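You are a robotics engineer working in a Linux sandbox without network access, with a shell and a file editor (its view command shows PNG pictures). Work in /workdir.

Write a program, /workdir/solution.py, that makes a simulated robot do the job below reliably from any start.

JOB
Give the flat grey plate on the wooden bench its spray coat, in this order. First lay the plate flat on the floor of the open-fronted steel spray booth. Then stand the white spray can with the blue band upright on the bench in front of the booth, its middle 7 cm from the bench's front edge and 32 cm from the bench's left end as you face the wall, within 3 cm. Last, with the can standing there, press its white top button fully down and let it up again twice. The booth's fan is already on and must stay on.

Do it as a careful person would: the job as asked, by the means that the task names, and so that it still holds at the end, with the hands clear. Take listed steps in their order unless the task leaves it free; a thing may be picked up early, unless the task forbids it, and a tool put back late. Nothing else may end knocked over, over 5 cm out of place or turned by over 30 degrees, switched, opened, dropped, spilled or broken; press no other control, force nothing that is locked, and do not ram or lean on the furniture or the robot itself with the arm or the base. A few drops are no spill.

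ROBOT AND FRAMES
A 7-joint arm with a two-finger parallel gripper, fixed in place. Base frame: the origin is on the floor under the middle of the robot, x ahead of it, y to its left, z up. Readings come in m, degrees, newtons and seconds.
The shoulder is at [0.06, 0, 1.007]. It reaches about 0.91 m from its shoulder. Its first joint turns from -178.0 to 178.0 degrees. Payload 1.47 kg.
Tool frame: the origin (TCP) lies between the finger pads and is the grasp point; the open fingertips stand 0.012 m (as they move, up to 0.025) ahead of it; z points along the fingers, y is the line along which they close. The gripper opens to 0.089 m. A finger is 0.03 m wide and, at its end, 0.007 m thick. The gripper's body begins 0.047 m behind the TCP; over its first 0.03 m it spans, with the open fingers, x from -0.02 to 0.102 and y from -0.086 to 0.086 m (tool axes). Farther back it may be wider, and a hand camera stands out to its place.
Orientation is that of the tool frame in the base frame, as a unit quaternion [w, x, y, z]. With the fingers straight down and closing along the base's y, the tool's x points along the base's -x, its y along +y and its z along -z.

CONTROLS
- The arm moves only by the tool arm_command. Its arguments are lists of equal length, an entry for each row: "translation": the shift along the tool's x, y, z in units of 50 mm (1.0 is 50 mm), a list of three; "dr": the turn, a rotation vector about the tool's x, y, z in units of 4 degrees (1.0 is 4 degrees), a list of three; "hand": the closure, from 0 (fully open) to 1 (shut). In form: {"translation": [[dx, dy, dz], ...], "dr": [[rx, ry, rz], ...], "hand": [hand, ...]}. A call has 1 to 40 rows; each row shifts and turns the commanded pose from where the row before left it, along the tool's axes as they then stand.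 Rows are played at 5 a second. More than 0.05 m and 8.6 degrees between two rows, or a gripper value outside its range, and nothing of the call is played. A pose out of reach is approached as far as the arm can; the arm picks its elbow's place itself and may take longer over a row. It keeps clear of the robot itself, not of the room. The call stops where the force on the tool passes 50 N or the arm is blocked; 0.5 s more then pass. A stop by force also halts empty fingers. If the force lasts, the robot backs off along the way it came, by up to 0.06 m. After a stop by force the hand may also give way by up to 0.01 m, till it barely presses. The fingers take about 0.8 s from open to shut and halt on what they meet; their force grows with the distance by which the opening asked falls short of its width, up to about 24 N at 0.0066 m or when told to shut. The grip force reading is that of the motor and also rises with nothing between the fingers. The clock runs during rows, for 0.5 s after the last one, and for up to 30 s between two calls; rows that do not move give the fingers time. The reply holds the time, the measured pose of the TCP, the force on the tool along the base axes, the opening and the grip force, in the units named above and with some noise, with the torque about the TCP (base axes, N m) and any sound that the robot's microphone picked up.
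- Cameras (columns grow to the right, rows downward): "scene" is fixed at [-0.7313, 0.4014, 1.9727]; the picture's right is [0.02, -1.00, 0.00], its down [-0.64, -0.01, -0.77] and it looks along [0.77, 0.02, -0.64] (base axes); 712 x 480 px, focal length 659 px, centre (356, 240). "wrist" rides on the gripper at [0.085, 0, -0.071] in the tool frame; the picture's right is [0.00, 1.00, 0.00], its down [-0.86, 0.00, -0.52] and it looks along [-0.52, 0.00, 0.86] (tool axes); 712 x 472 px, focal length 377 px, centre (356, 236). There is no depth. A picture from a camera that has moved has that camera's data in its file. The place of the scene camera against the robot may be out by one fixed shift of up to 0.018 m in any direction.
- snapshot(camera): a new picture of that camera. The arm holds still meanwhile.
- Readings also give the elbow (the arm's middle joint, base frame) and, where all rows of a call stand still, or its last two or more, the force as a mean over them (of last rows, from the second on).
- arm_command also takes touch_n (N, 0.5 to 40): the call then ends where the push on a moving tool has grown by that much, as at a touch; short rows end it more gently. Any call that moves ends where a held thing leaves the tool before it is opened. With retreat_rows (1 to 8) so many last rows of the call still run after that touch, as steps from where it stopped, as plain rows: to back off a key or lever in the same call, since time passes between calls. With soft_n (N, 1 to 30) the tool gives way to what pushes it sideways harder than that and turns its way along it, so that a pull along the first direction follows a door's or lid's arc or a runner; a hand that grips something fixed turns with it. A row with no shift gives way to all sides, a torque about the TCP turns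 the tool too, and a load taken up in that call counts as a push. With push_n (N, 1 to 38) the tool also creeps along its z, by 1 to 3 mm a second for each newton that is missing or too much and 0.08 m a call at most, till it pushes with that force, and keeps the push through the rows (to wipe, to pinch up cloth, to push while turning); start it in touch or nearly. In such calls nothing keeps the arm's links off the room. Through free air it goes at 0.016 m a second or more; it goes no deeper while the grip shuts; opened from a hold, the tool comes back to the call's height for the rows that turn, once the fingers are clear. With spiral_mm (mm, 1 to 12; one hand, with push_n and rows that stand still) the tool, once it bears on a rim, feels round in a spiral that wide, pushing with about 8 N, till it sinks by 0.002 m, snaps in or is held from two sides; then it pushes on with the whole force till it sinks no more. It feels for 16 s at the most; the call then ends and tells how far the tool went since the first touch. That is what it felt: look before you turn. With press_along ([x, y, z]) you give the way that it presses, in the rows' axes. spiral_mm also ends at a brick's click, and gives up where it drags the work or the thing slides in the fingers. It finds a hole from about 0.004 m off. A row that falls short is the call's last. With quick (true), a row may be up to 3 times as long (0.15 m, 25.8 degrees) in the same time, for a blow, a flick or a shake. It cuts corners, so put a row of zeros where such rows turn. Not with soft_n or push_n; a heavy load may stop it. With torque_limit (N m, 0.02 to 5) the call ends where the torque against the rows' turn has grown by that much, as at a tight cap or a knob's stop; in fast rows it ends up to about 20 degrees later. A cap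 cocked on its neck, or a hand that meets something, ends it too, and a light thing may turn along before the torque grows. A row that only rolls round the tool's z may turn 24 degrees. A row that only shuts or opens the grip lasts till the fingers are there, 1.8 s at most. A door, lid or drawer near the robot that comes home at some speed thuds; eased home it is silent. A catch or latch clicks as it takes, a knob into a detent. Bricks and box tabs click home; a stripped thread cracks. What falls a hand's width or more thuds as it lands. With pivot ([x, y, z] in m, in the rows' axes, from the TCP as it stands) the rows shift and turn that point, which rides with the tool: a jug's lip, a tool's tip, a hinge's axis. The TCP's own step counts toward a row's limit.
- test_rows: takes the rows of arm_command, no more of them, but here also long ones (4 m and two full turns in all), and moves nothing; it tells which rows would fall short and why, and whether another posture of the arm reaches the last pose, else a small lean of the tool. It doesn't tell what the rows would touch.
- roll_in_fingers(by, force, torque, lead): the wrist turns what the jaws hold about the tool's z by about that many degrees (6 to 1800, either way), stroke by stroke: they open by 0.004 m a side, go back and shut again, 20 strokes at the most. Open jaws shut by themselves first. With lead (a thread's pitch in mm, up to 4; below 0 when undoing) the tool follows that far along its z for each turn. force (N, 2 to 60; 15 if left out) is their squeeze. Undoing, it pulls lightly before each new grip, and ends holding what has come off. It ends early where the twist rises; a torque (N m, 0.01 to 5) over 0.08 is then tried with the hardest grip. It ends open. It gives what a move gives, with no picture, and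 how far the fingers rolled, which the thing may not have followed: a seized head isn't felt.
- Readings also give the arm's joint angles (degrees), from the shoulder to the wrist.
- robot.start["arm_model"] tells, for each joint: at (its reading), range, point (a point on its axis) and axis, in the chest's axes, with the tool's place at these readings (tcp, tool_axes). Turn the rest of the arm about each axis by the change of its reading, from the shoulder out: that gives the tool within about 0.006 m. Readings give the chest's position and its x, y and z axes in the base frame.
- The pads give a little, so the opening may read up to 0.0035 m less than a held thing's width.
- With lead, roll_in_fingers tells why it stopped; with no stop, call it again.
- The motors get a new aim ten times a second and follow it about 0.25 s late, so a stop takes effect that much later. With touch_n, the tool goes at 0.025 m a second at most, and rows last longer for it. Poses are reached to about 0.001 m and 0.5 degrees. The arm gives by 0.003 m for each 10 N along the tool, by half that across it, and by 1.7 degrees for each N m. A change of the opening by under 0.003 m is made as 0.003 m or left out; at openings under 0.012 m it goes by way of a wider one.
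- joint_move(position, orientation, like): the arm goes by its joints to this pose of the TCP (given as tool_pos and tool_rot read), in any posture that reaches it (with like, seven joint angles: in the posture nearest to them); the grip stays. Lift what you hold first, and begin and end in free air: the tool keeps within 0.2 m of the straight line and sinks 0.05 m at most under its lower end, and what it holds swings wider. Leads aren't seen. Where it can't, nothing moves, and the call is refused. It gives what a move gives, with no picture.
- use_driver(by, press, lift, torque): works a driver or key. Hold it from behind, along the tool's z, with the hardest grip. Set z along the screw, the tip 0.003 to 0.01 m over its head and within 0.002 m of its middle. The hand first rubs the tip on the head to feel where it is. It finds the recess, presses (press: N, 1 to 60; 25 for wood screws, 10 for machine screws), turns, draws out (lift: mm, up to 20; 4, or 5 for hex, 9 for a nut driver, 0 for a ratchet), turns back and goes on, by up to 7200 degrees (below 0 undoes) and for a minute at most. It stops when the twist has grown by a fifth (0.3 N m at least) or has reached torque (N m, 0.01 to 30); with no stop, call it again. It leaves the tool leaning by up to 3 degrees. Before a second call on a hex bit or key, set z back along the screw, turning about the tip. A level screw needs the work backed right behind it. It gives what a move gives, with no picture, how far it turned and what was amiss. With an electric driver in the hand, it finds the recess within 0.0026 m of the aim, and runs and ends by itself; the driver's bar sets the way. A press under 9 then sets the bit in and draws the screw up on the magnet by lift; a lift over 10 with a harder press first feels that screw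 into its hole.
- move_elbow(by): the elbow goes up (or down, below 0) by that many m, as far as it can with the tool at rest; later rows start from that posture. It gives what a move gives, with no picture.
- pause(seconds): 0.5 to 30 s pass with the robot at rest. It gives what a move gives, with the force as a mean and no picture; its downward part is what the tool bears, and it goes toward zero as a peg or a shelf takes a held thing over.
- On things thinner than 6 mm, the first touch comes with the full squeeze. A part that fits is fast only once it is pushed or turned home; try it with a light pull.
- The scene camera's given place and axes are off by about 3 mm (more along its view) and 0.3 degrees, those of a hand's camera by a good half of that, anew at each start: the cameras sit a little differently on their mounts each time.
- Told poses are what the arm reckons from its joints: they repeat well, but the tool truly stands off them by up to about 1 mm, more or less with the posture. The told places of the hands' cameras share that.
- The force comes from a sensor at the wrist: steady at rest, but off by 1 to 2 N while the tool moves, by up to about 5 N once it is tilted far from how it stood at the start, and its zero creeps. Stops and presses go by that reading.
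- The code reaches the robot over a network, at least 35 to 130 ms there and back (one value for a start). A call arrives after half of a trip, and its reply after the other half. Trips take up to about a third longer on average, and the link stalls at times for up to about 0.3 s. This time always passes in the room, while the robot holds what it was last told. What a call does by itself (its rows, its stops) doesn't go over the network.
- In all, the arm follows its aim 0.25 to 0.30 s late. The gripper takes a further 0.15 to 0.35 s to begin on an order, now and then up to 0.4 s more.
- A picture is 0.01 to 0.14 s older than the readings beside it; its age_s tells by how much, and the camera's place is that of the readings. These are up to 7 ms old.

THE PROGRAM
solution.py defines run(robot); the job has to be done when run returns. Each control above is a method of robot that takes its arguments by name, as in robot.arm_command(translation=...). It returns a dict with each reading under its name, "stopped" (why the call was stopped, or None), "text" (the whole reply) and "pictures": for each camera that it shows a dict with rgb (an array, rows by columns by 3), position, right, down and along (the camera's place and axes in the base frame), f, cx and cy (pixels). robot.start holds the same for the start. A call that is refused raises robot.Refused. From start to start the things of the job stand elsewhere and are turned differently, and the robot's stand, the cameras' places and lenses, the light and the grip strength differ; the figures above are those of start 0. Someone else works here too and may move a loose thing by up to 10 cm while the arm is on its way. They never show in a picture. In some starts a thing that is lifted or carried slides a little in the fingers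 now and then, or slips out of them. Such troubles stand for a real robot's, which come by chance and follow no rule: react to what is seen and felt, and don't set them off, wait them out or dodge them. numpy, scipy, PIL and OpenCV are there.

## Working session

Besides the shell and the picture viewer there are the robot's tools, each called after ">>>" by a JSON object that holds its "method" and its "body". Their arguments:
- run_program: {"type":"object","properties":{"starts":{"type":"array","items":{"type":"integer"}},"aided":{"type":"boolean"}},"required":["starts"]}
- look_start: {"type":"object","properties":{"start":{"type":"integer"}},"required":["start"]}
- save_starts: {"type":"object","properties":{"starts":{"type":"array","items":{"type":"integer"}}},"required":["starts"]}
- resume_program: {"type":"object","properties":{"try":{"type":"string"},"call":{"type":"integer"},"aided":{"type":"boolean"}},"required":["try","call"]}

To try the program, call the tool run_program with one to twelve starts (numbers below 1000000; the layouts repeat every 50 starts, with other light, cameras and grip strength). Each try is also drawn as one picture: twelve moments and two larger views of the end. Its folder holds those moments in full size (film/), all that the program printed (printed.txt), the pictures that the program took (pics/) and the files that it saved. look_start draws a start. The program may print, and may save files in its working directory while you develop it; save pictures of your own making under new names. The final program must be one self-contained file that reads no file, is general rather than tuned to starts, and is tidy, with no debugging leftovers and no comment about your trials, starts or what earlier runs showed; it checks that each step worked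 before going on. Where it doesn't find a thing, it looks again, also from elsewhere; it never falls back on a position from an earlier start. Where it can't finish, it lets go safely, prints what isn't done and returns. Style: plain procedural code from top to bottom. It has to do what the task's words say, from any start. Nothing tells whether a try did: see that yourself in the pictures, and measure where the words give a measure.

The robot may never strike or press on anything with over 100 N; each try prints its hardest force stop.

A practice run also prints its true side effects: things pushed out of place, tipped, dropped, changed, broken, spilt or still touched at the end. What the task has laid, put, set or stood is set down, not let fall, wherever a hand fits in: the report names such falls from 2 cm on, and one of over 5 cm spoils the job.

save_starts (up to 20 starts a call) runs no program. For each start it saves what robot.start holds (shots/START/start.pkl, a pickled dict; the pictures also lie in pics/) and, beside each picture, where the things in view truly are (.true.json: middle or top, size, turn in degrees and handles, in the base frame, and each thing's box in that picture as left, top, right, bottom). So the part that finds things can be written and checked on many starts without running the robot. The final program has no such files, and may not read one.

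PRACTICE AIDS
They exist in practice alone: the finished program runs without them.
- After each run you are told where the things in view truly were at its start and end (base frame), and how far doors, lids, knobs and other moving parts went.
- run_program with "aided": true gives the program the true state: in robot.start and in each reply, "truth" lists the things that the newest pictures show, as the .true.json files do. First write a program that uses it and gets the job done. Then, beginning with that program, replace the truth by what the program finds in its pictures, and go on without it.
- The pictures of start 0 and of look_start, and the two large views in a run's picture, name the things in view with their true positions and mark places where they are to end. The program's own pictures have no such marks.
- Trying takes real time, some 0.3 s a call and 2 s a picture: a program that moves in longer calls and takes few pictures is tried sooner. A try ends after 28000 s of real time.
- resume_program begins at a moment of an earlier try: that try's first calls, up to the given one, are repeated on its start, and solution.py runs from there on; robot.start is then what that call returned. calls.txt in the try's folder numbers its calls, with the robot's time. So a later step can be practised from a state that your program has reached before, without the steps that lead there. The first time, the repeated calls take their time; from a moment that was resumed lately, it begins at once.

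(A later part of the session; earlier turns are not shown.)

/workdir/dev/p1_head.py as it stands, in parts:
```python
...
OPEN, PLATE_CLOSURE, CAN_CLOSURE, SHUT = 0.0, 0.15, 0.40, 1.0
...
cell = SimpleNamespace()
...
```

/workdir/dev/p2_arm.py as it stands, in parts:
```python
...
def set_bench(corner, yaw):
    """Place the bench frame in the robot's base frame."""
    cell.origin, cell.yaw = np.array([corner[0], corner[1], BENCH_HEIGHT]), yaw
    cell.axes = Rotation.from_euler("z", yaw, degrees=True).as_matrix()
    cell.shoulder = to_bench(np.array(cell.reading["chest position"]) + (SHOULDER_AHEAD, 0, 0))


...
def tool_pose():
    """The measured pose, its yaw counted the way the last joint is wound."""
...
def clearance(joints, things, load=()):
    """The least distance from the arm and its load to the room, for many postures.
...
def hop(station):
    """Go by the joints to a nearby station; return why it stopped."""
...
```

View /workdir/pics/c.png

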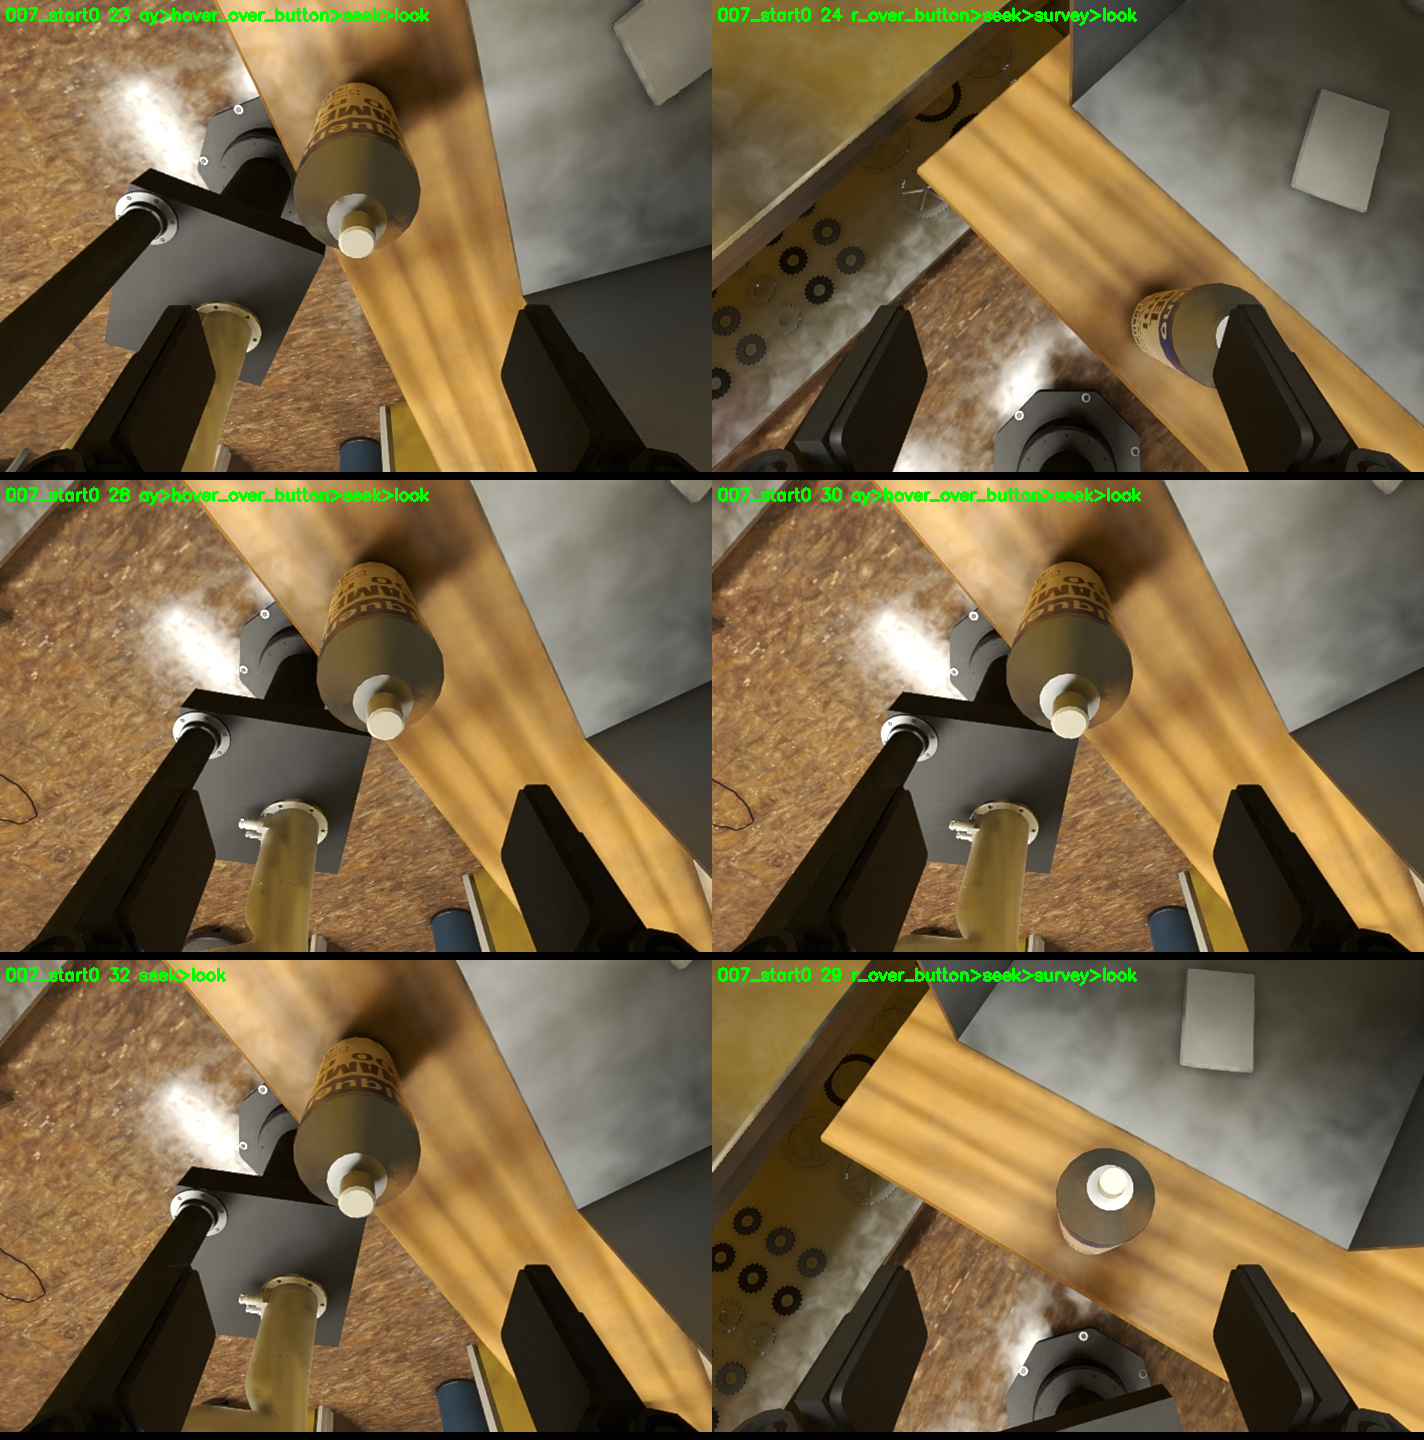

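```bash
cd /workdir; grep -v "plan_route" runs/007_start2/printed.txt | tail -32 | cut -c1-250; echo; tail -12 runs/007_start2/calls.txt | cut -c1-400
```

```text
#181 joint move_can>carry>hop t204.3 [  0.2422   0.0727   0.1555 160.0721  48.1649] J[  91  -32  -19  142   40   69 -100] F[-0.6, -0.2, -4.1] M[0.01, -0.04, -0.02] g0.0652/21.1 c0.103   
#182 joint move_can>carry>hop t205.2 [  0.263    0.0715   0.1551 159.5497  48.2144] J[  88  -31  -20  140   40   72 -102] F[-0.6, 0.2, -4.1] M[-0.02, -0.06, 0.01] g0.0652/20.7 c0.106   
#183 joint move_can>carry>hop t206.1 [  0.2843   0.0706   0.1556 159.1779  48.0018] J[  87  -29  -22  139   38   74 -104] F[-0.8, 0.3, -4.0] M[-0.04, -0.07, 0.01] g0.0652/21.1 c0.108   
#184 joint move_can>carry>hop t207.0 [  0.3051   0.0688   0.1556 159.1779  48.0018] J[  86  -27  -24  137   37   76 -106] F[-0.7, 0.3, -4.1] M[-0.03, -0.06, 0.02] g0.0652/21.2 c0.112   
#185 joint move_can>carry>hop t207.8 [  0.3259   0.067    0.1554 158.6659  47.9027] J[  83  -25  -25  135   37   79 -108] F[-0.5, 0.0, -4.1] M[0.0, -0.05, -0.01] g0.0652/20.7 c0.121   
#186 arm_c move_can>set_down>play t210.6 [  0.3259   0.0677   0.1388 158.6659  47.9027] J[  83  -24  -25  136   38   77 -110] F[-0.3, 0.1, -3.6] M[-0.01, -0.04, 0.0] g0.0652/20.9 c0.125 STOP stopped in row 11: the force on the tool changed by as much
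#187 arm_c move_can>set_down>set_hand t212.8 [  0.3258   0.0677   0.1388 158.6659  47.9027] J[  83  -24  -25  136   38   77 -110] F[-0.5, 0.1, -0.3] M[-0.01, -0.02, 0.01] g0.0888/0.1 c0.125   
#188 arm_c move_can>play t215.8 [  0.4341   0.0246   0.2433 158.2549  48.2614] J[  79  -18  -37  112   33  102 -112] F[-0.5, 0.1, -0.3] M[-0.01, -0.02, 0.01] g0.0888/0.1 c0.095   
#189 PIC 25 wrist move_can>seek>look | prime [0.329 0.356 0.008] yaw -80 tilt 0 | blue  [0.321 0.07  0.092] yaw 46 tilt 0 btn -0.0
   find_can (0.2s) -> [ 0.3204  0.0699 -0.0003]
#190 joint spray>hover_over_button>travel><genexpr>>hop t217.2 [  0.4204   0.0298   0.2463 158.3879  43.1438] J[  79  -20  -32  112   29   99 -107] F[-0.7, 0.0, -0.6] M[0.02, -0.02, 0.0] g0.0888/0.0 c0.086   
#191 joint spray>hover_over_button>travel><genexpr>>hop t218.3 [  0.3714   0.0499   0.2578 158.284   21.3382] J[ 82 -25 -16 111  14  93 -90] F[-0.6, 0.2, -0.2] M[-0.02, -0.07, 0.01] g0.0888/0.0 c0.057   
#192 joint spray>hover_over_button>travel><genexpr>>hop t219.4 [  0.3327   0.0647   0.267  158.2745   5.2383] J[ 86 -22  -6 106   2  95 -77] F[-1.3, 0.3, 0.0] M[-0.02, -0.17, 0.01] g0.0888/0.1 c0.027   
#193 joint spray>hover_over_button>travel><genexpr>>hop t220.3 [  0.3205   0.0703   0.2693 158.4052   0.0216] J[ 87 -20  -2 104  -1  96 -73] F[-0.4, 0.1, -0.2] M[-0.01, -0.07, 0.01] g0.0888/0.0 c0.026   
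#194 PIC 26 wrist spray>hover_over_button>seek>look | prime [0.329 0.356 0.008] yaw -80 tilt 0 | blue  [0.321 0.07  0.092] yaw 46 tilt 0 btn -0.0
   find_can (0.2s) -> None
#195 joint seek>survey>travel><genexpr>>hop t221.5 [  0.3153   0.0647   0.2715 153.0126   3.3916] J[ 86 -22  -3 105   2  96 -69] F[-0.5, 0.4, -0.2] M[-0.06, -0.09, 0.01] g0.0888/0.1 c0.032   
#196 joint seek>survey>travel><genexpr>>hop t222.8 [  0.2931   0.0431   0.2817 132.0046  16.3114] J[ 91 -35  -8 116   7  87 -47] F[-0.3, 0.1, 0.2] M[-0.01, -0.06, 0.01] g0.0888/0.0 c0.051   
#197 joint seek>survey>travel><genexpr>>hop t224.1 [  0.2716   0.0216   0.2904 111.0282  28.8125] J[ 97 -52  -7 130   3  74 -19] F[-0.4, 0.2, -0.1] M[-0.03, -0.06, -0.01] g0.0888/0.1 c0.072   
#198 joint seek>survey>travel><genexpr>>hop t225.5 [ 0.2494  0.0001  0.2996 89.9297 41.7377] J[ 97 -66   1 141  -5  63   9] F[-0.6, 0.3, -0.1] M[-0.02, -0.07, -0.04] g0.0888/0.0 c0.053   
#199 PIC 27 wrist spray>hover_over_button>seek>survey>look | prime [0.329 0.356 0.008] yaw -80 tilt 0 | blue  [0.321 0.07  0.092] yaw 46 tilt 0 btn -0.0
   find_can (0.1s) -> [0.3208 0.0697 0.0005]
#200 joint spray>hover_over_button>travel><genexpr>>hop t227.3 [  0.2656   0.0197   0.293  112.9247  27.386 ] J[ 95 -50  -6 128   5  76 -22] F[-1.2, 0.0, -0.2] M[0.0, -0.15, -0.04] g0.0888/0.1 c0.063   
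#201 joint spray>hover_over_button>travel><genexpr>>hop t228.6 [  0.2817   0.0386   0.2866 135.7463  13.4523] J[ 91 -33  -6 113   6  91 -48] F[-0.7, 0.3, -0.2] M[-0.03, -0.1, 0.0] g0.0888/0.0 c0.048   
#202 joint spray>hover_over_button>travel><genexpr>>hop t230.0 [  0.3208   0.0697   0.269  143.3562   0.0727] J[ 64 -21  13 104   5  96 -65] F[-0.7, 0.3, -0.2] M[-0.03, -0.11, 0.01] g0.0888/0.0 c0.026   
#203 PIC 28 wrist spray>hover_over_button>seek>look | prime [0.329 0.356 0.008] yaw -80 tilt 0 | blue  [0.321 0.07  0.092] yaw 46 tilt 0 btn -0.0
   find_can (0.2s) -> None
#204 joint seek>survey>travel><genexpr>>hop t231.5 [  0.2972   0.0462   0.2795 125.3232  14.0877] J[ 69 -34   6 115  14  89 -49] F[-0.5, 0.1, -0.2] M[-0.03, -0.07, 0.0] g0.0888/0.1 c0.041   
#205 joint seek>survey>travel><genexpr>>hop t232.7 [  0.2738   0.023    0.29   107.6423  28.346 ] J[ 75 -51   3 129  16  76 -29] F[-0.6, 0.2, -0.4] M[0.01, -0.09, -0.03] g0.0888/0.0 c0.055   
#206 arm_c let_go>slide_to>play t235.4 [  0.2846  -0.0123   0.3604 107.8036  28.1847] J[ 75 -49   0 115  14  89 -29] F[-0.6, 0.2, -0.4] M[0.0, -0.07, -0.02] g0.0888/0.0 c0.018   
Stopped because the hand found no free way. Not done: press the button twice.
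FRAME error at can spot [-0.3717 -0.7602]

195 221.5 s joint_move
196 222.8 s joint_move
197 224.1 s joint_move
198 225.5 s joint_move
199 225.6 s snapshot
200 227.3 s joint_move
201 228.6 s joint_move
202 230.0 s joint_move
203 230.1 s snapshot
204 231.5 s joint_move
205 232.7 s joint_move
206 235.4 s arm_command
```

```bash
cd /workdir; grep -v "plan_route" runs/007_start5/printed.txt | grep -v "travel><genexpr>>hop" | awk '/lay_plate/{f=1} f' | head -110 | cut -c1-215
```

```text
#89 PIC 9 wrist lay_plate>reach_plate>look | prime [0.72  0.108 0.004] yaw -36 tilt 0 | blue  [0.089 0.086 0.092] yaw 51 tilt 0 btn -0.0
   find_plate (0.4s) -> [  0.7213   0.1048  -0.0058 143.7336]
#90 arm_c lay_plate>reach_plate>slide_to>play t99.3 [  0.7207   0.1049   0.0339 143.8089  20.3286] J[  4  -4  19 130  27  52 -91] F[0.4, -0.5, 0.1] M[0.05, 0.05, 0.01] g0.0889/0.1 c0.055   
#91 PIC 10 wrist lay_plate>reach_plate>look | prime [0.72  0.108 0.004] yaw -36 tilt 0 | blue  [0.089 0.086 0.092] yaw 51 tilt 0 btn -0.0
   find_plate (0.2s) -> [  0.7213   0.1051  -0.0029 143.7656]
#92 arm_c lay_plate>reach_plate>slide_to>play t100.7 [  0.7216   0.1056   0.0339 143.7303  19.8383] J[  4  -4  19 129  26  52 -91] F[0.4, -0.1, 0.1] M[-0.01, 0.05, 0.01] g0.0889/0.0 c0.054   
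#93 PIC 11 wrist lay_plate>reach_plate>look | prime [0.72  0.108 0.004] yaw -36 tilt 0 | blue  [0.089 0.086 0.092] yaw 51 tilt 0 btn -0.0
   find_plate (0.2s) -> [  0.7212   0.105   -0.0029 143.7706]
#94 arm_c lay_plate>reach_plate>slide_to>play t102.0 [  0.7209   0.1046   0.034  143.7176  19.7527] J[  4  -4  19 129  26  52 -91] F[0.3, 0.0, 0.2] M[-0.02, 0.04, 0.02] g0.0889/0.1 c0.055   
#95 arm_c lay_plate>reach_plate>play t104.8 [  0.7214   0.1047   0.0164 143.7221  20.2813] J[  4  -2  19 131  27  49 -92] F[-0.1, 0.1, 0.6] M[-0.01, -0.07, -0.01] g0.0889/0.1 c0.045 STOP stopped in row 12: the force
#96 arm_c lay_plate>reach_plate>play t105.8 [  0.7214   0.1045   0.0185 143.7221  20.2813] J[  4  -2  19 130  27  50 -92] F[0.0, -0.1, -0.2] M[0.02, -0.01, -0.01] g0.0889/0.1 c0.047   
   reach_plate (1.7s) -> (20, 0)
#97 pause lay_plate>grip_and_lift>force_up t106.9 [  0.7214   0.1044   0.0184 143.7506  20.2934] J[  4  -2  19 130  27  50 -92] F[0.1, 0.2, -0.3] M[-0.02, 0.0, 0.0] g0.0889/0.1 c0.047   
#98 arm_c lay_plate>grip_and_lift>set_hand t109.1 [  0.7214   0.1043   0.0187 143.8089  20.3286] J[  4  -3  19 131  27  49 -92] F[0.4, -0.3, 1.5] M[-0.09, 0.09, -0.01] g0.0847/23.5 c0.048   
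#99 arm_c lay_plate>grip_and_lift>play t110.9 [  0.7212   0.1042   0.0353 143.7221  20.2813] J[  4  -4  19 129  26  52 -91] F[0.5, -0.2, -1.0] M[0.02, 0.06, 0.02] g0.0847/23.5 c0.055   
#100 pause lay_plate>grip_and_lift>force_up t111.9 [  0.721    0.1042   0.0351 143.7221  20.2813] J[  4  -4  19 129  26  52 -91] F[0.5, 0.1, -0.9] M[-0.03, 0.05, 0.02] g0.0847/23.1 c0.055   
   grip_and_lift (0.0s) -> -0.3
#101 pause lay_plate>carry>force_up t113.1 [  0.721    0.1042   0.0351 143.7221  20.2813] J[  4  -4  19 129  26  52 -91] F[0.6, -0.1, -1.0] M[0.01, 0.08, 0.03] g0.0847/23.5 c0.055   
#102 joint lay_plate>carry>hop t114.2 [  0.6996   0.1009   0.0349 143.663   20.4164] J[  5  -6  20 132  28  51 -90] F[0.3, 0.1, -0.4] M[-0.06, 0.04, 0.01] g0.0847/23.5 c0.064   
#103 pause lay_plate>carry>force_up t115.2 [  0.6997   0.1011   0.0352 143.6344  20.4045] J[  5  -6  20 132  28  51 -90] F[0.3, -0.2, -0.5] M[-0.01, 0.02, 0.0] g0.0847/23.5 c0.065   
#104 arm_c lay_plate>set_down>play t118.0 [  0.7006   0.1012   0.0187 143.7203  20.4403] J[  5  -5  20 133  28  49 -91] F[-0.1, 0.0, 0.5] M[0.06, -0.05, 0.03] g0.0847/23.1 c0.048 STOP stopped in row 11: the force on
#105 arm_c lay_plate>set_down>set_hand t120.0 [  0.6998   0.1005   0.0189 143.7203  20.4403] J[  5  -5  20 133  28  49 -91] F[0.3, -0.2, -0.3] M[0.03, 0.03, 0.01] g0.0889/0.1 c0.048   
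#106 arm_c lay_plate>play t122.0 [  0.7004   0.1      0.0541 143.6344  20.4045] J[  5  -8  19 130  27  54 -89] F[0.3, 0.3, -0.1] M[-0.04, 0.02, 0.01] g0.0889/0.1 c0.067   
#107 PIC 12 wrist lay_plate>seek>look | prime [0.698 0.103 0.004] yaw -37 tilt 0 | blue  [0.089 0.086 0.092] yaw 51 tilt 0 btn -0.0
   find_plate (0.3s) -> [  0.6978   0.1022  -0.0001 143.7333]
#110 PIC 13 wrist lay_plate>reach_plate>look | prime [0.698 0.103 0.004] yaw -37 tilt 0 | blue  [0.089 0.086 0.092] yaw 51 tilt 0 btn -0.0
   find_plate (0.3s) -> [  0.6994   0.1003  -0.0055 143.7262]
#111 arm_c lay_plate>reach_plate>slide_to>play t128.0 [  0.699    0.1001   0.0332 143.786   19.8624] J[ 13  -6  12 132  26  51 -89] F[0.2, -0.1, -0.2] M[0.01, 0.01, 0.0] g0.0889/0.0 c0.062   
#112 PIC 14 wrist lay_plate>reach_plate>look | prime [0.698 0.103 0.004] yaw -37 tilt 0 | blue  [0.089 0.086 0.092] yaw 51 tilt 0 btn -0.0
   find_plate (0.3s) -> [  0.6978   0.1024  -0.0001 143.7404]
#113 arm_c lay_plate>reach_plate>slide_to>play t129.4 [  0.698    0.1023   0.0339 143.7069  20.3548] J[ 13  -6  12 132  27  51 -89] F[0.3, 0.1, 0.0] M[-0.02, 0.03, 0.02] g0.0889/0.1 c0.063   
#114 PIC 15 wrist lay_plate>reach_plate>look | prime [0.698 0.103 0.004] yaw -37 tilt 0 | blue  [0.089 0.086 0.092] yaw 51 tilt 0 btn -0.0
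   find_plate (0.2s) -> [  0.6992   0.1     -0.0028 143.6961]
#115 arm_c lay_plate>reach_plate>play t132.1 [  0.697    0.1016   0.1467 143.7025  19.8263] J[ 12 -12  11 119  23  68 -82] F[-0.1, -0.1, -0.1] M[0.01, -0.02, -0.01] g0.0889/0.1 c0.067   
#116 PIC 16 wrist lay_plate>reach_plate>seek>look | prime [0.698 0.103 0.004] yaw -37 tilt 0 | blue  [0.089 0.086 0.092] yaw 51 tilt 0 btn -0.0
   find_plate (0.4s) -> [  0.6995   0.1001  -0.0056 143.7213]
   reach_plate (2.0s) -> None
#118 PIC 17 wrist lay_plate>reach_plate>look | prime [0.698 0.103 0.004] yaw -37 tilt 0 | blue  [0.089 0.086 0.092] yaw 51 tilt 0 btn -0.0
   find_plate (0.4s) -> [  0.6993   0.1001  -0.0052 143.6609]
#119 arm_c lay_plate>reach_plate>slide_to>play t137.3 [  0.6987   0.0994   0.0343 143.8946  20.3651] J[ 19  -6   6 132  26  51 -88] F[0.5, -0.4, 0.1] M[0.04, 0.07, 0.02] g0.0889/0.0 c0.063   
#120 PIC 18 wrist lay_plate>reach_plate>look | prime [0.698 0.103 0.004] yaw -37 tilt 0 | blue  [0.089 0.086 0.092] yaw 51 tilt 0 btn -0.0
   find_plate (0.3s) -> [  0.6995   0.1003  -0.0029 143.6551]
#121 arm_c lay_plate>reach_plate>slide_to>play t138.7 [  0.6999   0.1011   0.0337 143.2987  19.8183] J[ 19  -6   6 132  25  50 -88] F[0.0, 0.3, 0.2] M[-0.06, -0.02, 0.0] g0.0889/0.0 c0.063   
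#122 PIC 19 wrist lay_plate>reach_plate>look | prime [0.698 0.103 0.004] yaw -37 tilt 0 | blue  [0.089 0.086 0.092] yaw 51 tilt 0 btn -0.0
   find_plate (0.3s) -> [  0.7      0.1007  -0.0002 143.773 ]
#123 arm_c lay_plate>reach_plate>slide_to>play t140.1 [  0.6999   0.1012   0.0346 143.7991  19.948 ] J[ 19  -6   6 131  25  51 -88] F[-0.1, -0.3, -0.2] M[0.04, -0.03, -0.01] g0.0889/0.0 c0.064   
#124 arm_c lay_plate>reach_plate>play t142.9 [  0.7      0.1009   0.0161 143.7303  19.8383] J[ 20  -4   6 133  26  47 -89] F[-0.2, -0.3, 0.5] M[-0.02, -0.02, 0.0] g0.0889/0.1 c0.045 STOP stopped in row 12: the force
#125 arm_c lay_plate>reach_plate>play t143.9 [  0.6998   0.101    0.0185 143.8744  19.9095] J[ 20  -5   6 133  26  48 -89] F[0.0, -0.2, -0.2] M[0.01, -0.01, 0.0] g0.0889/0.1 c0.048   
   reach_plate (1.8s) -> (20, 0)
#126 pause lay_plate>grip_and_lift>force_up t145.0 [  0.6998   0.101    0.0184 143.7152  19.9119] J[ 20  -5   6 133  26  48 -89] F[0.1, 0.0, -0.3] M[0.0, 0.01, 0.0] g0.0889/0.0 c0.048   
#127 arm_c lay_plate>grip_and_lift>set_hand t147.0 [  0.6997   0.1009   0.0186 143.8744  19.9095] J[ 20  -5   6 133  26  48 -89] F[-0.1, -0.4, -0.4] M[0.07, -0.03, 0.0] g0.0847/23.2 c0.048   
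#128 arm_c lay_plate>grip_and_lift>play t148.8 [  0.7006   0.1004   0.0356 143.7152  19.7758] J[ 19  -6   6 131  25  51 -88] F[0.1, -0.3, -1.1] M[0.03, 0.0, -0.01] g0.0847/23.3 c0.065   
#129 pause lay_plate>grip_and_lift>force_up t149.8 [  0.7004   0.1003   0.0353 143.7283  19.8614] J[ 19  -6   6 131  25  51 -88] F[0.2, -0.3, -1.1] M[0.03, 0.01, 0.0] g0.0847/23.0 c0.064   
   grip_and_lift (0.0s) -> -0.3
#130 pause lay_plate>carry>force_up t151.0 [  0.7004   0.1004   0.0353 143.8008  19.7889] J[ 19  -6   6 131  25  51 -88] F[0.1, -0.2, -1.1] M[0.02, 0.01, -0.01] g0.0847/23.2 c0.064   
#131 joint lay_plate>carry>hop t153.7 [  0.6819   0.0956   0.035  143.7303  19.8383] J[ 20  -8   7 134  26  49 -86] F[0.0, 0.0, -0.9] M[-0.02, -0.01, 0.01] g0.0847/23.2 c0.058   
#132 joint lay_plate>carry>hop t154.6 [  0.664    0.0921   0.0355 143.7303  19.8383] J[ 31 -10   0 136  24  48 -83] F[0.3, -0.6, -0.9] M[0.07, 0.03, 0.01] g0.0847/23.2 c0.048   
#133 joint lay_plate>carry>hop t155.5 [  0.6448   0.0876   0.0349 143.7431  19.9239] J[ 37 -11  -3 138  23  47 -80] F[0.4, 0.0, -1.3] M[0.0, 0.05, 0.02] g0.0847/23.0 c0.041   
#134 joint lay_plate>carry>hop t156.4 [  0.6264   0.0838   0.0353 143.7431  19.9239] J[ 43 -13  -6 140  22  45 -76] F[0.1, -0.1, -1.3] M[0.03, 0.01, 0.0] g0.0847/23.2 c0.039   
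#135 joint lay_plate>carry>hop t157.4 [  0.6077   0.0793   0.0348 143.7431  19.9239] J[ 50 -14 -11 141  20  44 -72] F[0.1, -0.1, -1.2] M[0.02, 0.03, 0.01] g0.0847/23.0 c0.042   
#136 joint lay_plate>carry>hop t158.3 [  0.5897   0.0748   0.0341 143.7303  19.8383] J[ 56 -16 -13 143  18  42 -68] F[0.6, 0.1, -1.1] M[-0.02, 0.08, 0.04] g0.0847/23.2 c0.049   
#137 joint lay_plate>carry>hop t159.2 [  0.571    0.071    0.0352 143.7303  19.8383] J[ 61 -17 -15 144  16  41 -64] F[-0.1, -0.1, -1.1] M[0.01, -0.02, 0.0] g0.0847/23.4 c0.059   
#138 joint lay_plate>carry>hop t160.0 [  0.5533   0.0819   0.0344 143.1544  19.7465] J[ 62 -15 -14 142  17  40 -62] F[0.0, -0.1, -1.1] M[0.0, 0.0, 0.01] g0.0847/23.3 c0.045   
#139 joint lay_plate>carry>hop t160.8 [  0.5343   0.0924   0.0345 143.3137  19.7444] J[ 63 -12 -12 140  18  39 -60] F[0.3, -0.5, -1.0] M[0.07, 0.03, 0.01] g0.0847/23.1 c0.028   
#140 joint lay_plate>carry>hop t161.7 [  0.516    0.1033   0.0339 143.3137  19.7444] J[ 64 -10 -11 138  19  38 -58] F[0.4, 0.0, -0.8] M[0.0, 0.05, 0.03] g0.0847/23.5 c0.015   
#141 joint lay_plate>carry>hop t162.5 [  0.4977   0.1152   0.0344 143.3137  19.7444] J[ 65  -7  -9 135  19  38 -56] F[0.1, -0.1, -0.8] M[0.01, 0.01, 0.01] g0.0847/23.0 c0.006   
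#142 joint lay_plate>carry>hop t163.4 [  0.4798   0.1253   0.0341 143.1544  19.7465] J[ 65  -4  -8 133  19  38 -55] F[-0.1, -0.3, -1.2] M[0.04, -0.02, 0.0] g0.0847/23.0 c0.014   
#143 joint lay_plate>carry>hop t164.2 [  0.4609   0.1369   0.0343 142.6766  19.7524] J[ 66  -1  -7 130  19  37 -52] F[0.1, -0.5, -0.3] M[0.03, 0.01, 0.01] g0.0847/23.0 c0.029   
#144 pause lay_plate>carry>force_up t165.3 [  0.4617   0.1359   0.0343 142.6766  19.7524] J[ 66  -2  -7 130  19  37 -52] F[0.3, -0.1, -0.7] M[-0.01, 0.04, 0.02] g0.0847/23.0 c0.028   
#145 arm_c lay_plate>set_down>play t167.6 [  0.4614   0.1364   0.0222 142.7166  19.9885] J[ 66  -1  -6 131  20  35 -53] F[-0.2, -0.5, 0.3] M[0.03, -0.03, 0.0] g0.0847/23.3 c0.028 STOP stopped in row 9: the force on 
#146 arm_c lay_plate>set_down>set_hand t169.6 [  0.4614   0.1364   0.0222 142.7166  19.9885] J[ 66  -1  -6 131  20  35 -53] F[-0.2, -0.4, 0.2] M[0.03, -0.04, -0.01] g0.0889/0.1 c0.028   
#147 arm_c lay_plate>play t171.6 [  0.4621   0.1359   0.0576 142.7159  20.0072] J[ 65  -4  -6 128  18  41 -51] F[-0.1, -0.2, -0.1] M[0.02, -0.01, 0.0] g0.0889/0.1 c0.028   
#148 PIC 20 wrist lay_plate>seek>look | prime [0.46  0.139 0.007] yaw -38 tilt 2 | blue  [0.089 0.086 0.092] yaw 51 tilt 0 btn -0.0
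   find_plate (0.2s) -> [  0.4598   0.1387   0.002  142.6139]
#154 PIC 21 wrist lay_plate>reach_plate>look | prime [0.46  0.139 0.007] yaw -38 tilt 2 | blue  [0.089 0.086 0.092] yaw 51 tilt 0 btn -0.0
   find_plate (0.3s) -> [  0.4597   0.1381   0.0017 142.5851]
#155 arm_c lay_plate>reach_plate>slide_to>play t180.0 [  0.4601   0.1381   0.0339 142.7447  19.9991] J[ 80  -1 -20 130  19  37 -51] F[-0.4, -0.6, 0.1] M[0.07, -0.07, -0.02] g0.0889/0.1 c0.029   
#156 PIC 22 wrist lay_plate>reach_plate>look | prime [0.46  0.139 0.007] yaw -38 tilt 2 | blue  [0.089 0.086 0.092] yaw 51 tilt 0 btn -0.0
   find_plate (0.3s) -> [  0.4598   0.1384   0.0025 142.6793]
#157 arm_c lay_plate>reach_plate>slide_to>play t181.3 [  0.4601   0.1381   0.034  142.7447  19.9991] J[ 80  -1 -20 130  19  37 -51] F[0.1, -0.3, 0.0] M[0.03, 0.01, 0.02] g0.0889/0.1 c0.029   
#158 PIC 23 wrist lay_plate>reach_plate>look | prime [0.46  0.139 0.007] yaw -38 tilt 2 | blue  [0.089 0.086 0.092] yaw 51 tilt 0 btn -0.0
   find_plate (0.2s) -> [  0.4598   0.1385   0.0026 142.7417]
#159 arm_c lay_plate>reach_plate>slide_to>play t182.6 [  0.4592   0.139    0.0341 142.7447  19.9991] J[ 80  -1 -20 130  19  37 -51] F[0.0, -0.5, -0.1] M[0.07, -0.01, 0.0] g0.0889/0.1 c0.030   
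#160 arm_c lay_plate>reach_plate>play t185.4 [  0.4596   0.1383   0.0162 142.2101  20.0016] J[ 79   0 -20 131  21  34 -53] F[-0.2, -0.3, 0.8] M[-0.02, -0.02, 0.01] g0.0889/0.1 c0.029 STOP stopped in row 12: the forc
#161 arm_c lay_plate>reach_plate>play t186.4 [  0.4597   0.1387   0.0182 142.2101  20.0016] J[ 79   0 -20 131  21  35 -53] F[0.2, -0.4, 0.2] M[0.03, 0.03, 0.02] g0.0889/0.0 c0.029   
   reach_plate (1.5s) -> (20, 0)
#162 pause lay_plate>grip_and_lift>force_up t187.5 [  0.4597   0.1387   0.0181 142.2101  20.0016] J[ 79   0 -20 131  21  35 -53] F[0.3, -0.5, 0.1] M[0.04, 0.03, 0.02] g0.0889/0.0 c0.029   
#163 arm_c lay_plate>grip_and_lift>set_hand t189.5 [  0.4595   0.1386   0.0186 142.2829  20.1292] J[ 79   0 -20 131  20  34 -53] F[0.1, 0.2, 1.3] M[0.04, -0.04, 0.04] g0.0851/23.8 c0.029   
#164 arm_c lay_plate>grip_and_lift>play t191.2 [  0.4593   0.1388   0.0356 142.3677  20.1592] J[ 79  -1 -19 129  19  37 -51] F[0.4, -0.1, -1.0] M[0.02, 0.04, 0.02] g0.0851/23.3 c0.030   
#165 pause lay_plate>grip_and_lift>force_up t192.3 [  0.4593   0.1386   0.0353 142.1952  20.0762] J[ 79  -1 -19 129  19  37 -51] F[0.3, 0.0, -1.2] M[0.01, 0.03, 0.02] g0.0851/23.2 c0.030   
   grip_and_lift (0.0s) -> 0.1
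#166 pause lay_plate>carry>force_up t193.4 [  0.4593   0.1386   0.0354 142.1952  20.0762] J[ 79  -1 -19 129  19  37 -51] F[0.1, -0.4, -1.2] M[0.05, 0.0, 0.0] g0.0851/23.6 c0.030   
#167 joint lay_plate>carry>hop t194.4 [  0.4486   0.1573   0.0347 142.1952  20.0762] J[ 79   2 -19 125  20  38 -51] F[0.4, 0.3, -0.9] M[-0.04, 0.04, 0.03] g0.0851/24.1 c0.040   
#168 joint lay_plate>carry>hop t195.3 [  0.4378   0.1751   0.035  142.1952  20.0762] J[ 79   5 -18 121  22  38 -52] F[0.3, 0.1, -0.9] M[-0.03, 0.03, 0.02] g0.0851/23.0 c0.033   
#169 joint lay_plate>carry>hop t196.2 [  0.4269   0.1929   0.0346 142.3544  20.0745] J[ 71   9 -11 116  21  39 -50] F[-0.4, -0.3, -0.9] M[0.03, -0.06, -0.02] g0.0847/23.5 c0.031   
#170 joint lay_plate>carry>hop t197.0 [  0.417    0.2109   0.0345 142.1952  20.0762] J[ 71  13 -10 112  21  40 -50] F[0.3, -0.2, -1.3] M[0.03, 0.03, 0.02] g0.0847/23.5 c0.033   
#171 joint lay_plate>carry>hop t197.9 [  0.4055   0.2291   0.0343 142.1952  20.0762] J[ 67  16  -5 107  19  41 -48] F[-0.2, -0.3, -1.0] M[0.04, -0.04, 0.0] g0.0847/23.3 c0.042   
#172 joint lay_plate>carry>hop t198.8 [  0.3948   0.2477   0.0345 142.1952  20.0762] J[ 67  20  -5 101  19  43 -47] F[0.4, -0.6, -1.5] M[0.09, 0.04, 0.02] g0.0847/22.9 c0.049   
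#173 joint lay_plate>carry>hop t199.8 [  0.3843   0.2651   0.0342 142.1952  20.0762] J[ 63  24   0  96  16  44 -44] F[-0.4, -0.1, -1.1] M[0.03, -0.07, -0.02] g0.0847/23.4 c0.056   
#174 joint lay_plate>carry>hop t200.7 [  0.3732   0.2831   0.0338 142.1952  20.0762] J[ 63  28   0  90  15  45 -43] F[0.1, -0.5, -1.4] M[0.09, 0.0, 0.01] g0.0847/23.4 c0.064   
#175 joint lay_plate>carry>hop t201.6 [  0.3629   0.3012   0.0333 142.2234  20.0862] J[ 58  32   6  84  10  47 -39] F[0.2, -0.7, -0.9] M[0.1, 0.01, 0.01] g0.0847/23.8 c0.063   
#176 joint lay_plate>carry>hop t202.5 [  0.3514   0.3198   0.0336 142.1952  20.0762] J[ 59  37   6  76   9  50 -38] F[0.4, -0.1, -1.3] M[0.01, 0.03, 0.03] g0.0847/23.2 c0.064   
#177 joint lay_plate>carry>hop t203.5 [  0.3461   0.3259   0.0349 142.1802  20.1509] J[ 59  38   7  73   8  50 -37] F[0.6, -1.0, 0.7] M[0.11, 0.05, 0.01] g0.0759/0.0 c0.064 STOP the held thing left the tool; the com
#178 arm_c lay_plate>set_down>set_hand t205.7 [  0.3458   0.3255   0.0336 142.2234  20.0862] J[ 59  38   7  73   8  51 -36] F[0.2, -0.3, -0.2] M[0.05, 0.02, 0.02] g0.0889/0.1 c0.063   
#179 arm_c lay_plate>play t207.7 [  0.3465   0.3253   0.0684 142.2101  20.0016] J[ 59  37   7  69   7  56 -36] F[0.2, 0.1, -0.4] M[0.01, 0.02, 0.01] g0.0889/0.0 c0.038   
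#180 PIC 24 wrist lay_plate>seek>look | prime [0.351 0.321 0.008] yaw -38 tilt 0 | blue  [0.089 0.086 0.092] yaw 51 tilt 0 btn -0.0
   find_plate (0.3s) -> [  0.3534   0.317    0.0004 142.5205]
#182 PIC 25 wrist lay_plate>reach_plate>look | prime [0.351 0.321 0.008] yaw -38 tilt 0 | blue  [0.089 0.086 0.092] yaw 51 tilt 0 btn -0.0
   find_plate (0.3s) -> [  0.353    0.3174   0.0005 142.546 ]
#183 arm_c lay_plate>reach_plate>slide_to>play t211.3 [  0.3535   0.3173   0.0385 142.7757  20.0477] J[ 59  36   5  77   9  50 -38] F[0.3, -0.3, 0.0] M[0.02, 0.02, 0.02] g0.0889/0.0 c0.067   
```

```bash
cd /workdir/dev; cat > x_ref.py <<'E'

def run(robot):
    np.set_printoptions(precision=3,suppress=True,linewidth=200)
    cell.robot, cell.reading, cell.hand = robot, robot.start, OPEN
    set_bench((-0.22+0.0004, 0.28+0.0008), 0)
    print(tool_pose(), cell.reading['joint angles'])
    for st in ([0.25,0,0.3,90,42,80.1331,-68.3536,8.125,141.7867,11.2479,64.3517,-4.8595],
               [0.2559,0.0057,0.2975,94.4106,38.5865,79.3841,-64.3173,6.1178,139.1481,13.002,67.05,-11.345],
               [0.2619,0.0115,0.295,98.8212,35.173,78.3874,-60.0659,4.5979,136.1958,14.4663,70.0939,-17.6603],
               [0.2678,0.0172,0.2925,103.2318,31.7595,77.1873,-55.6743,3.5785,132.9941,15.5682,73.3699,-23.7383]):
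        st=np.array(st)
        print(clearance(st[None,5:],[]), hop(st), cell.reading['joint angles'])
E
cat p1_head.py p2_arm.py x_ref.py > ../solution.py
```

```text
(no output)
```

>>> {"method": "resume_program", "body": {"try": "007_start2", "call": 205}}

```text
start 2: the program ran to its end; ended at 236 s after 4 calls; force stops 0; side effects: none; picture: runs/008_start2/film.png
truly, at the start (base frame, m): primed frame badge middle [0.435, 0.395, 0.904], turned -130.0 degrees; spray booth floor top [0.1, 0.64, 0.904], turned 0.0 degrees; blue spray paint can middle [0.427, 0.35, 1.0], turned -40.0 degrees; paint bench top top [0.43, 0.585, 0.9], turned 90.0 degrees; spray can button middle [0.427, 0.35, 1.104], slid to -0.0 (shut 0.0, open 0.004)
truly, at the end (base frame, m): primed frame badge middle [0.11, 0.637, 0.908], turned -80.0 degrees; spray booth floor top [0.1, 0.64, 0.904], turned 0.0 degrees; blue spray paint can middle [0.101, 0.351, 0.992], turned 46.0 degrees; paint bench top top [0.43, 0.585, 0.9], turned 90.0 degrees; spray can button middle [0.101, 0.351, 1.096], slid to -0.0 (shut 0.0, open 0.004); spray booth fan switch middle [0.18, 0.449, 1.34], turned to 90.0 degrees (shut 0.0, open 90.0)
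truly, parts that move: spray can button slides from 0 (shut) to 4 (open) mm: -0 at the start, -0 to -0 on the way, -0 at the end; drying cabinet door turns from 0 (shut) to 110 (open) degrees: 0 at the start, 0 to 0 on the way, 0 at the end; spray booth fan switch turns from 0 (shut) to 90 (open) degrees: 90 at the start, 90 to 90 on the way, 90 at the end
[  0.274   0.023   0.29  107.561  28.346] [75.9, -51.2, 3.1, 129.6, 16.3, 76.8, -29.5]
[0.052] it found no way there; nothing moved [75.9, -51.2, 3.1, 129.6, 16.3, 76.8, -29.5]
[0.054] None [78.2, -64.5, 6.5, 139.2, 14.2, 67.3, -12.3]
[0.053] None [78.8, -59.9, 4.4, 136.1, 14.2, 70.1, -17.3]
[0.053] None [76.2, -55.7, 4.0, 132.9, 16.2, 73.7, -24.6]
```

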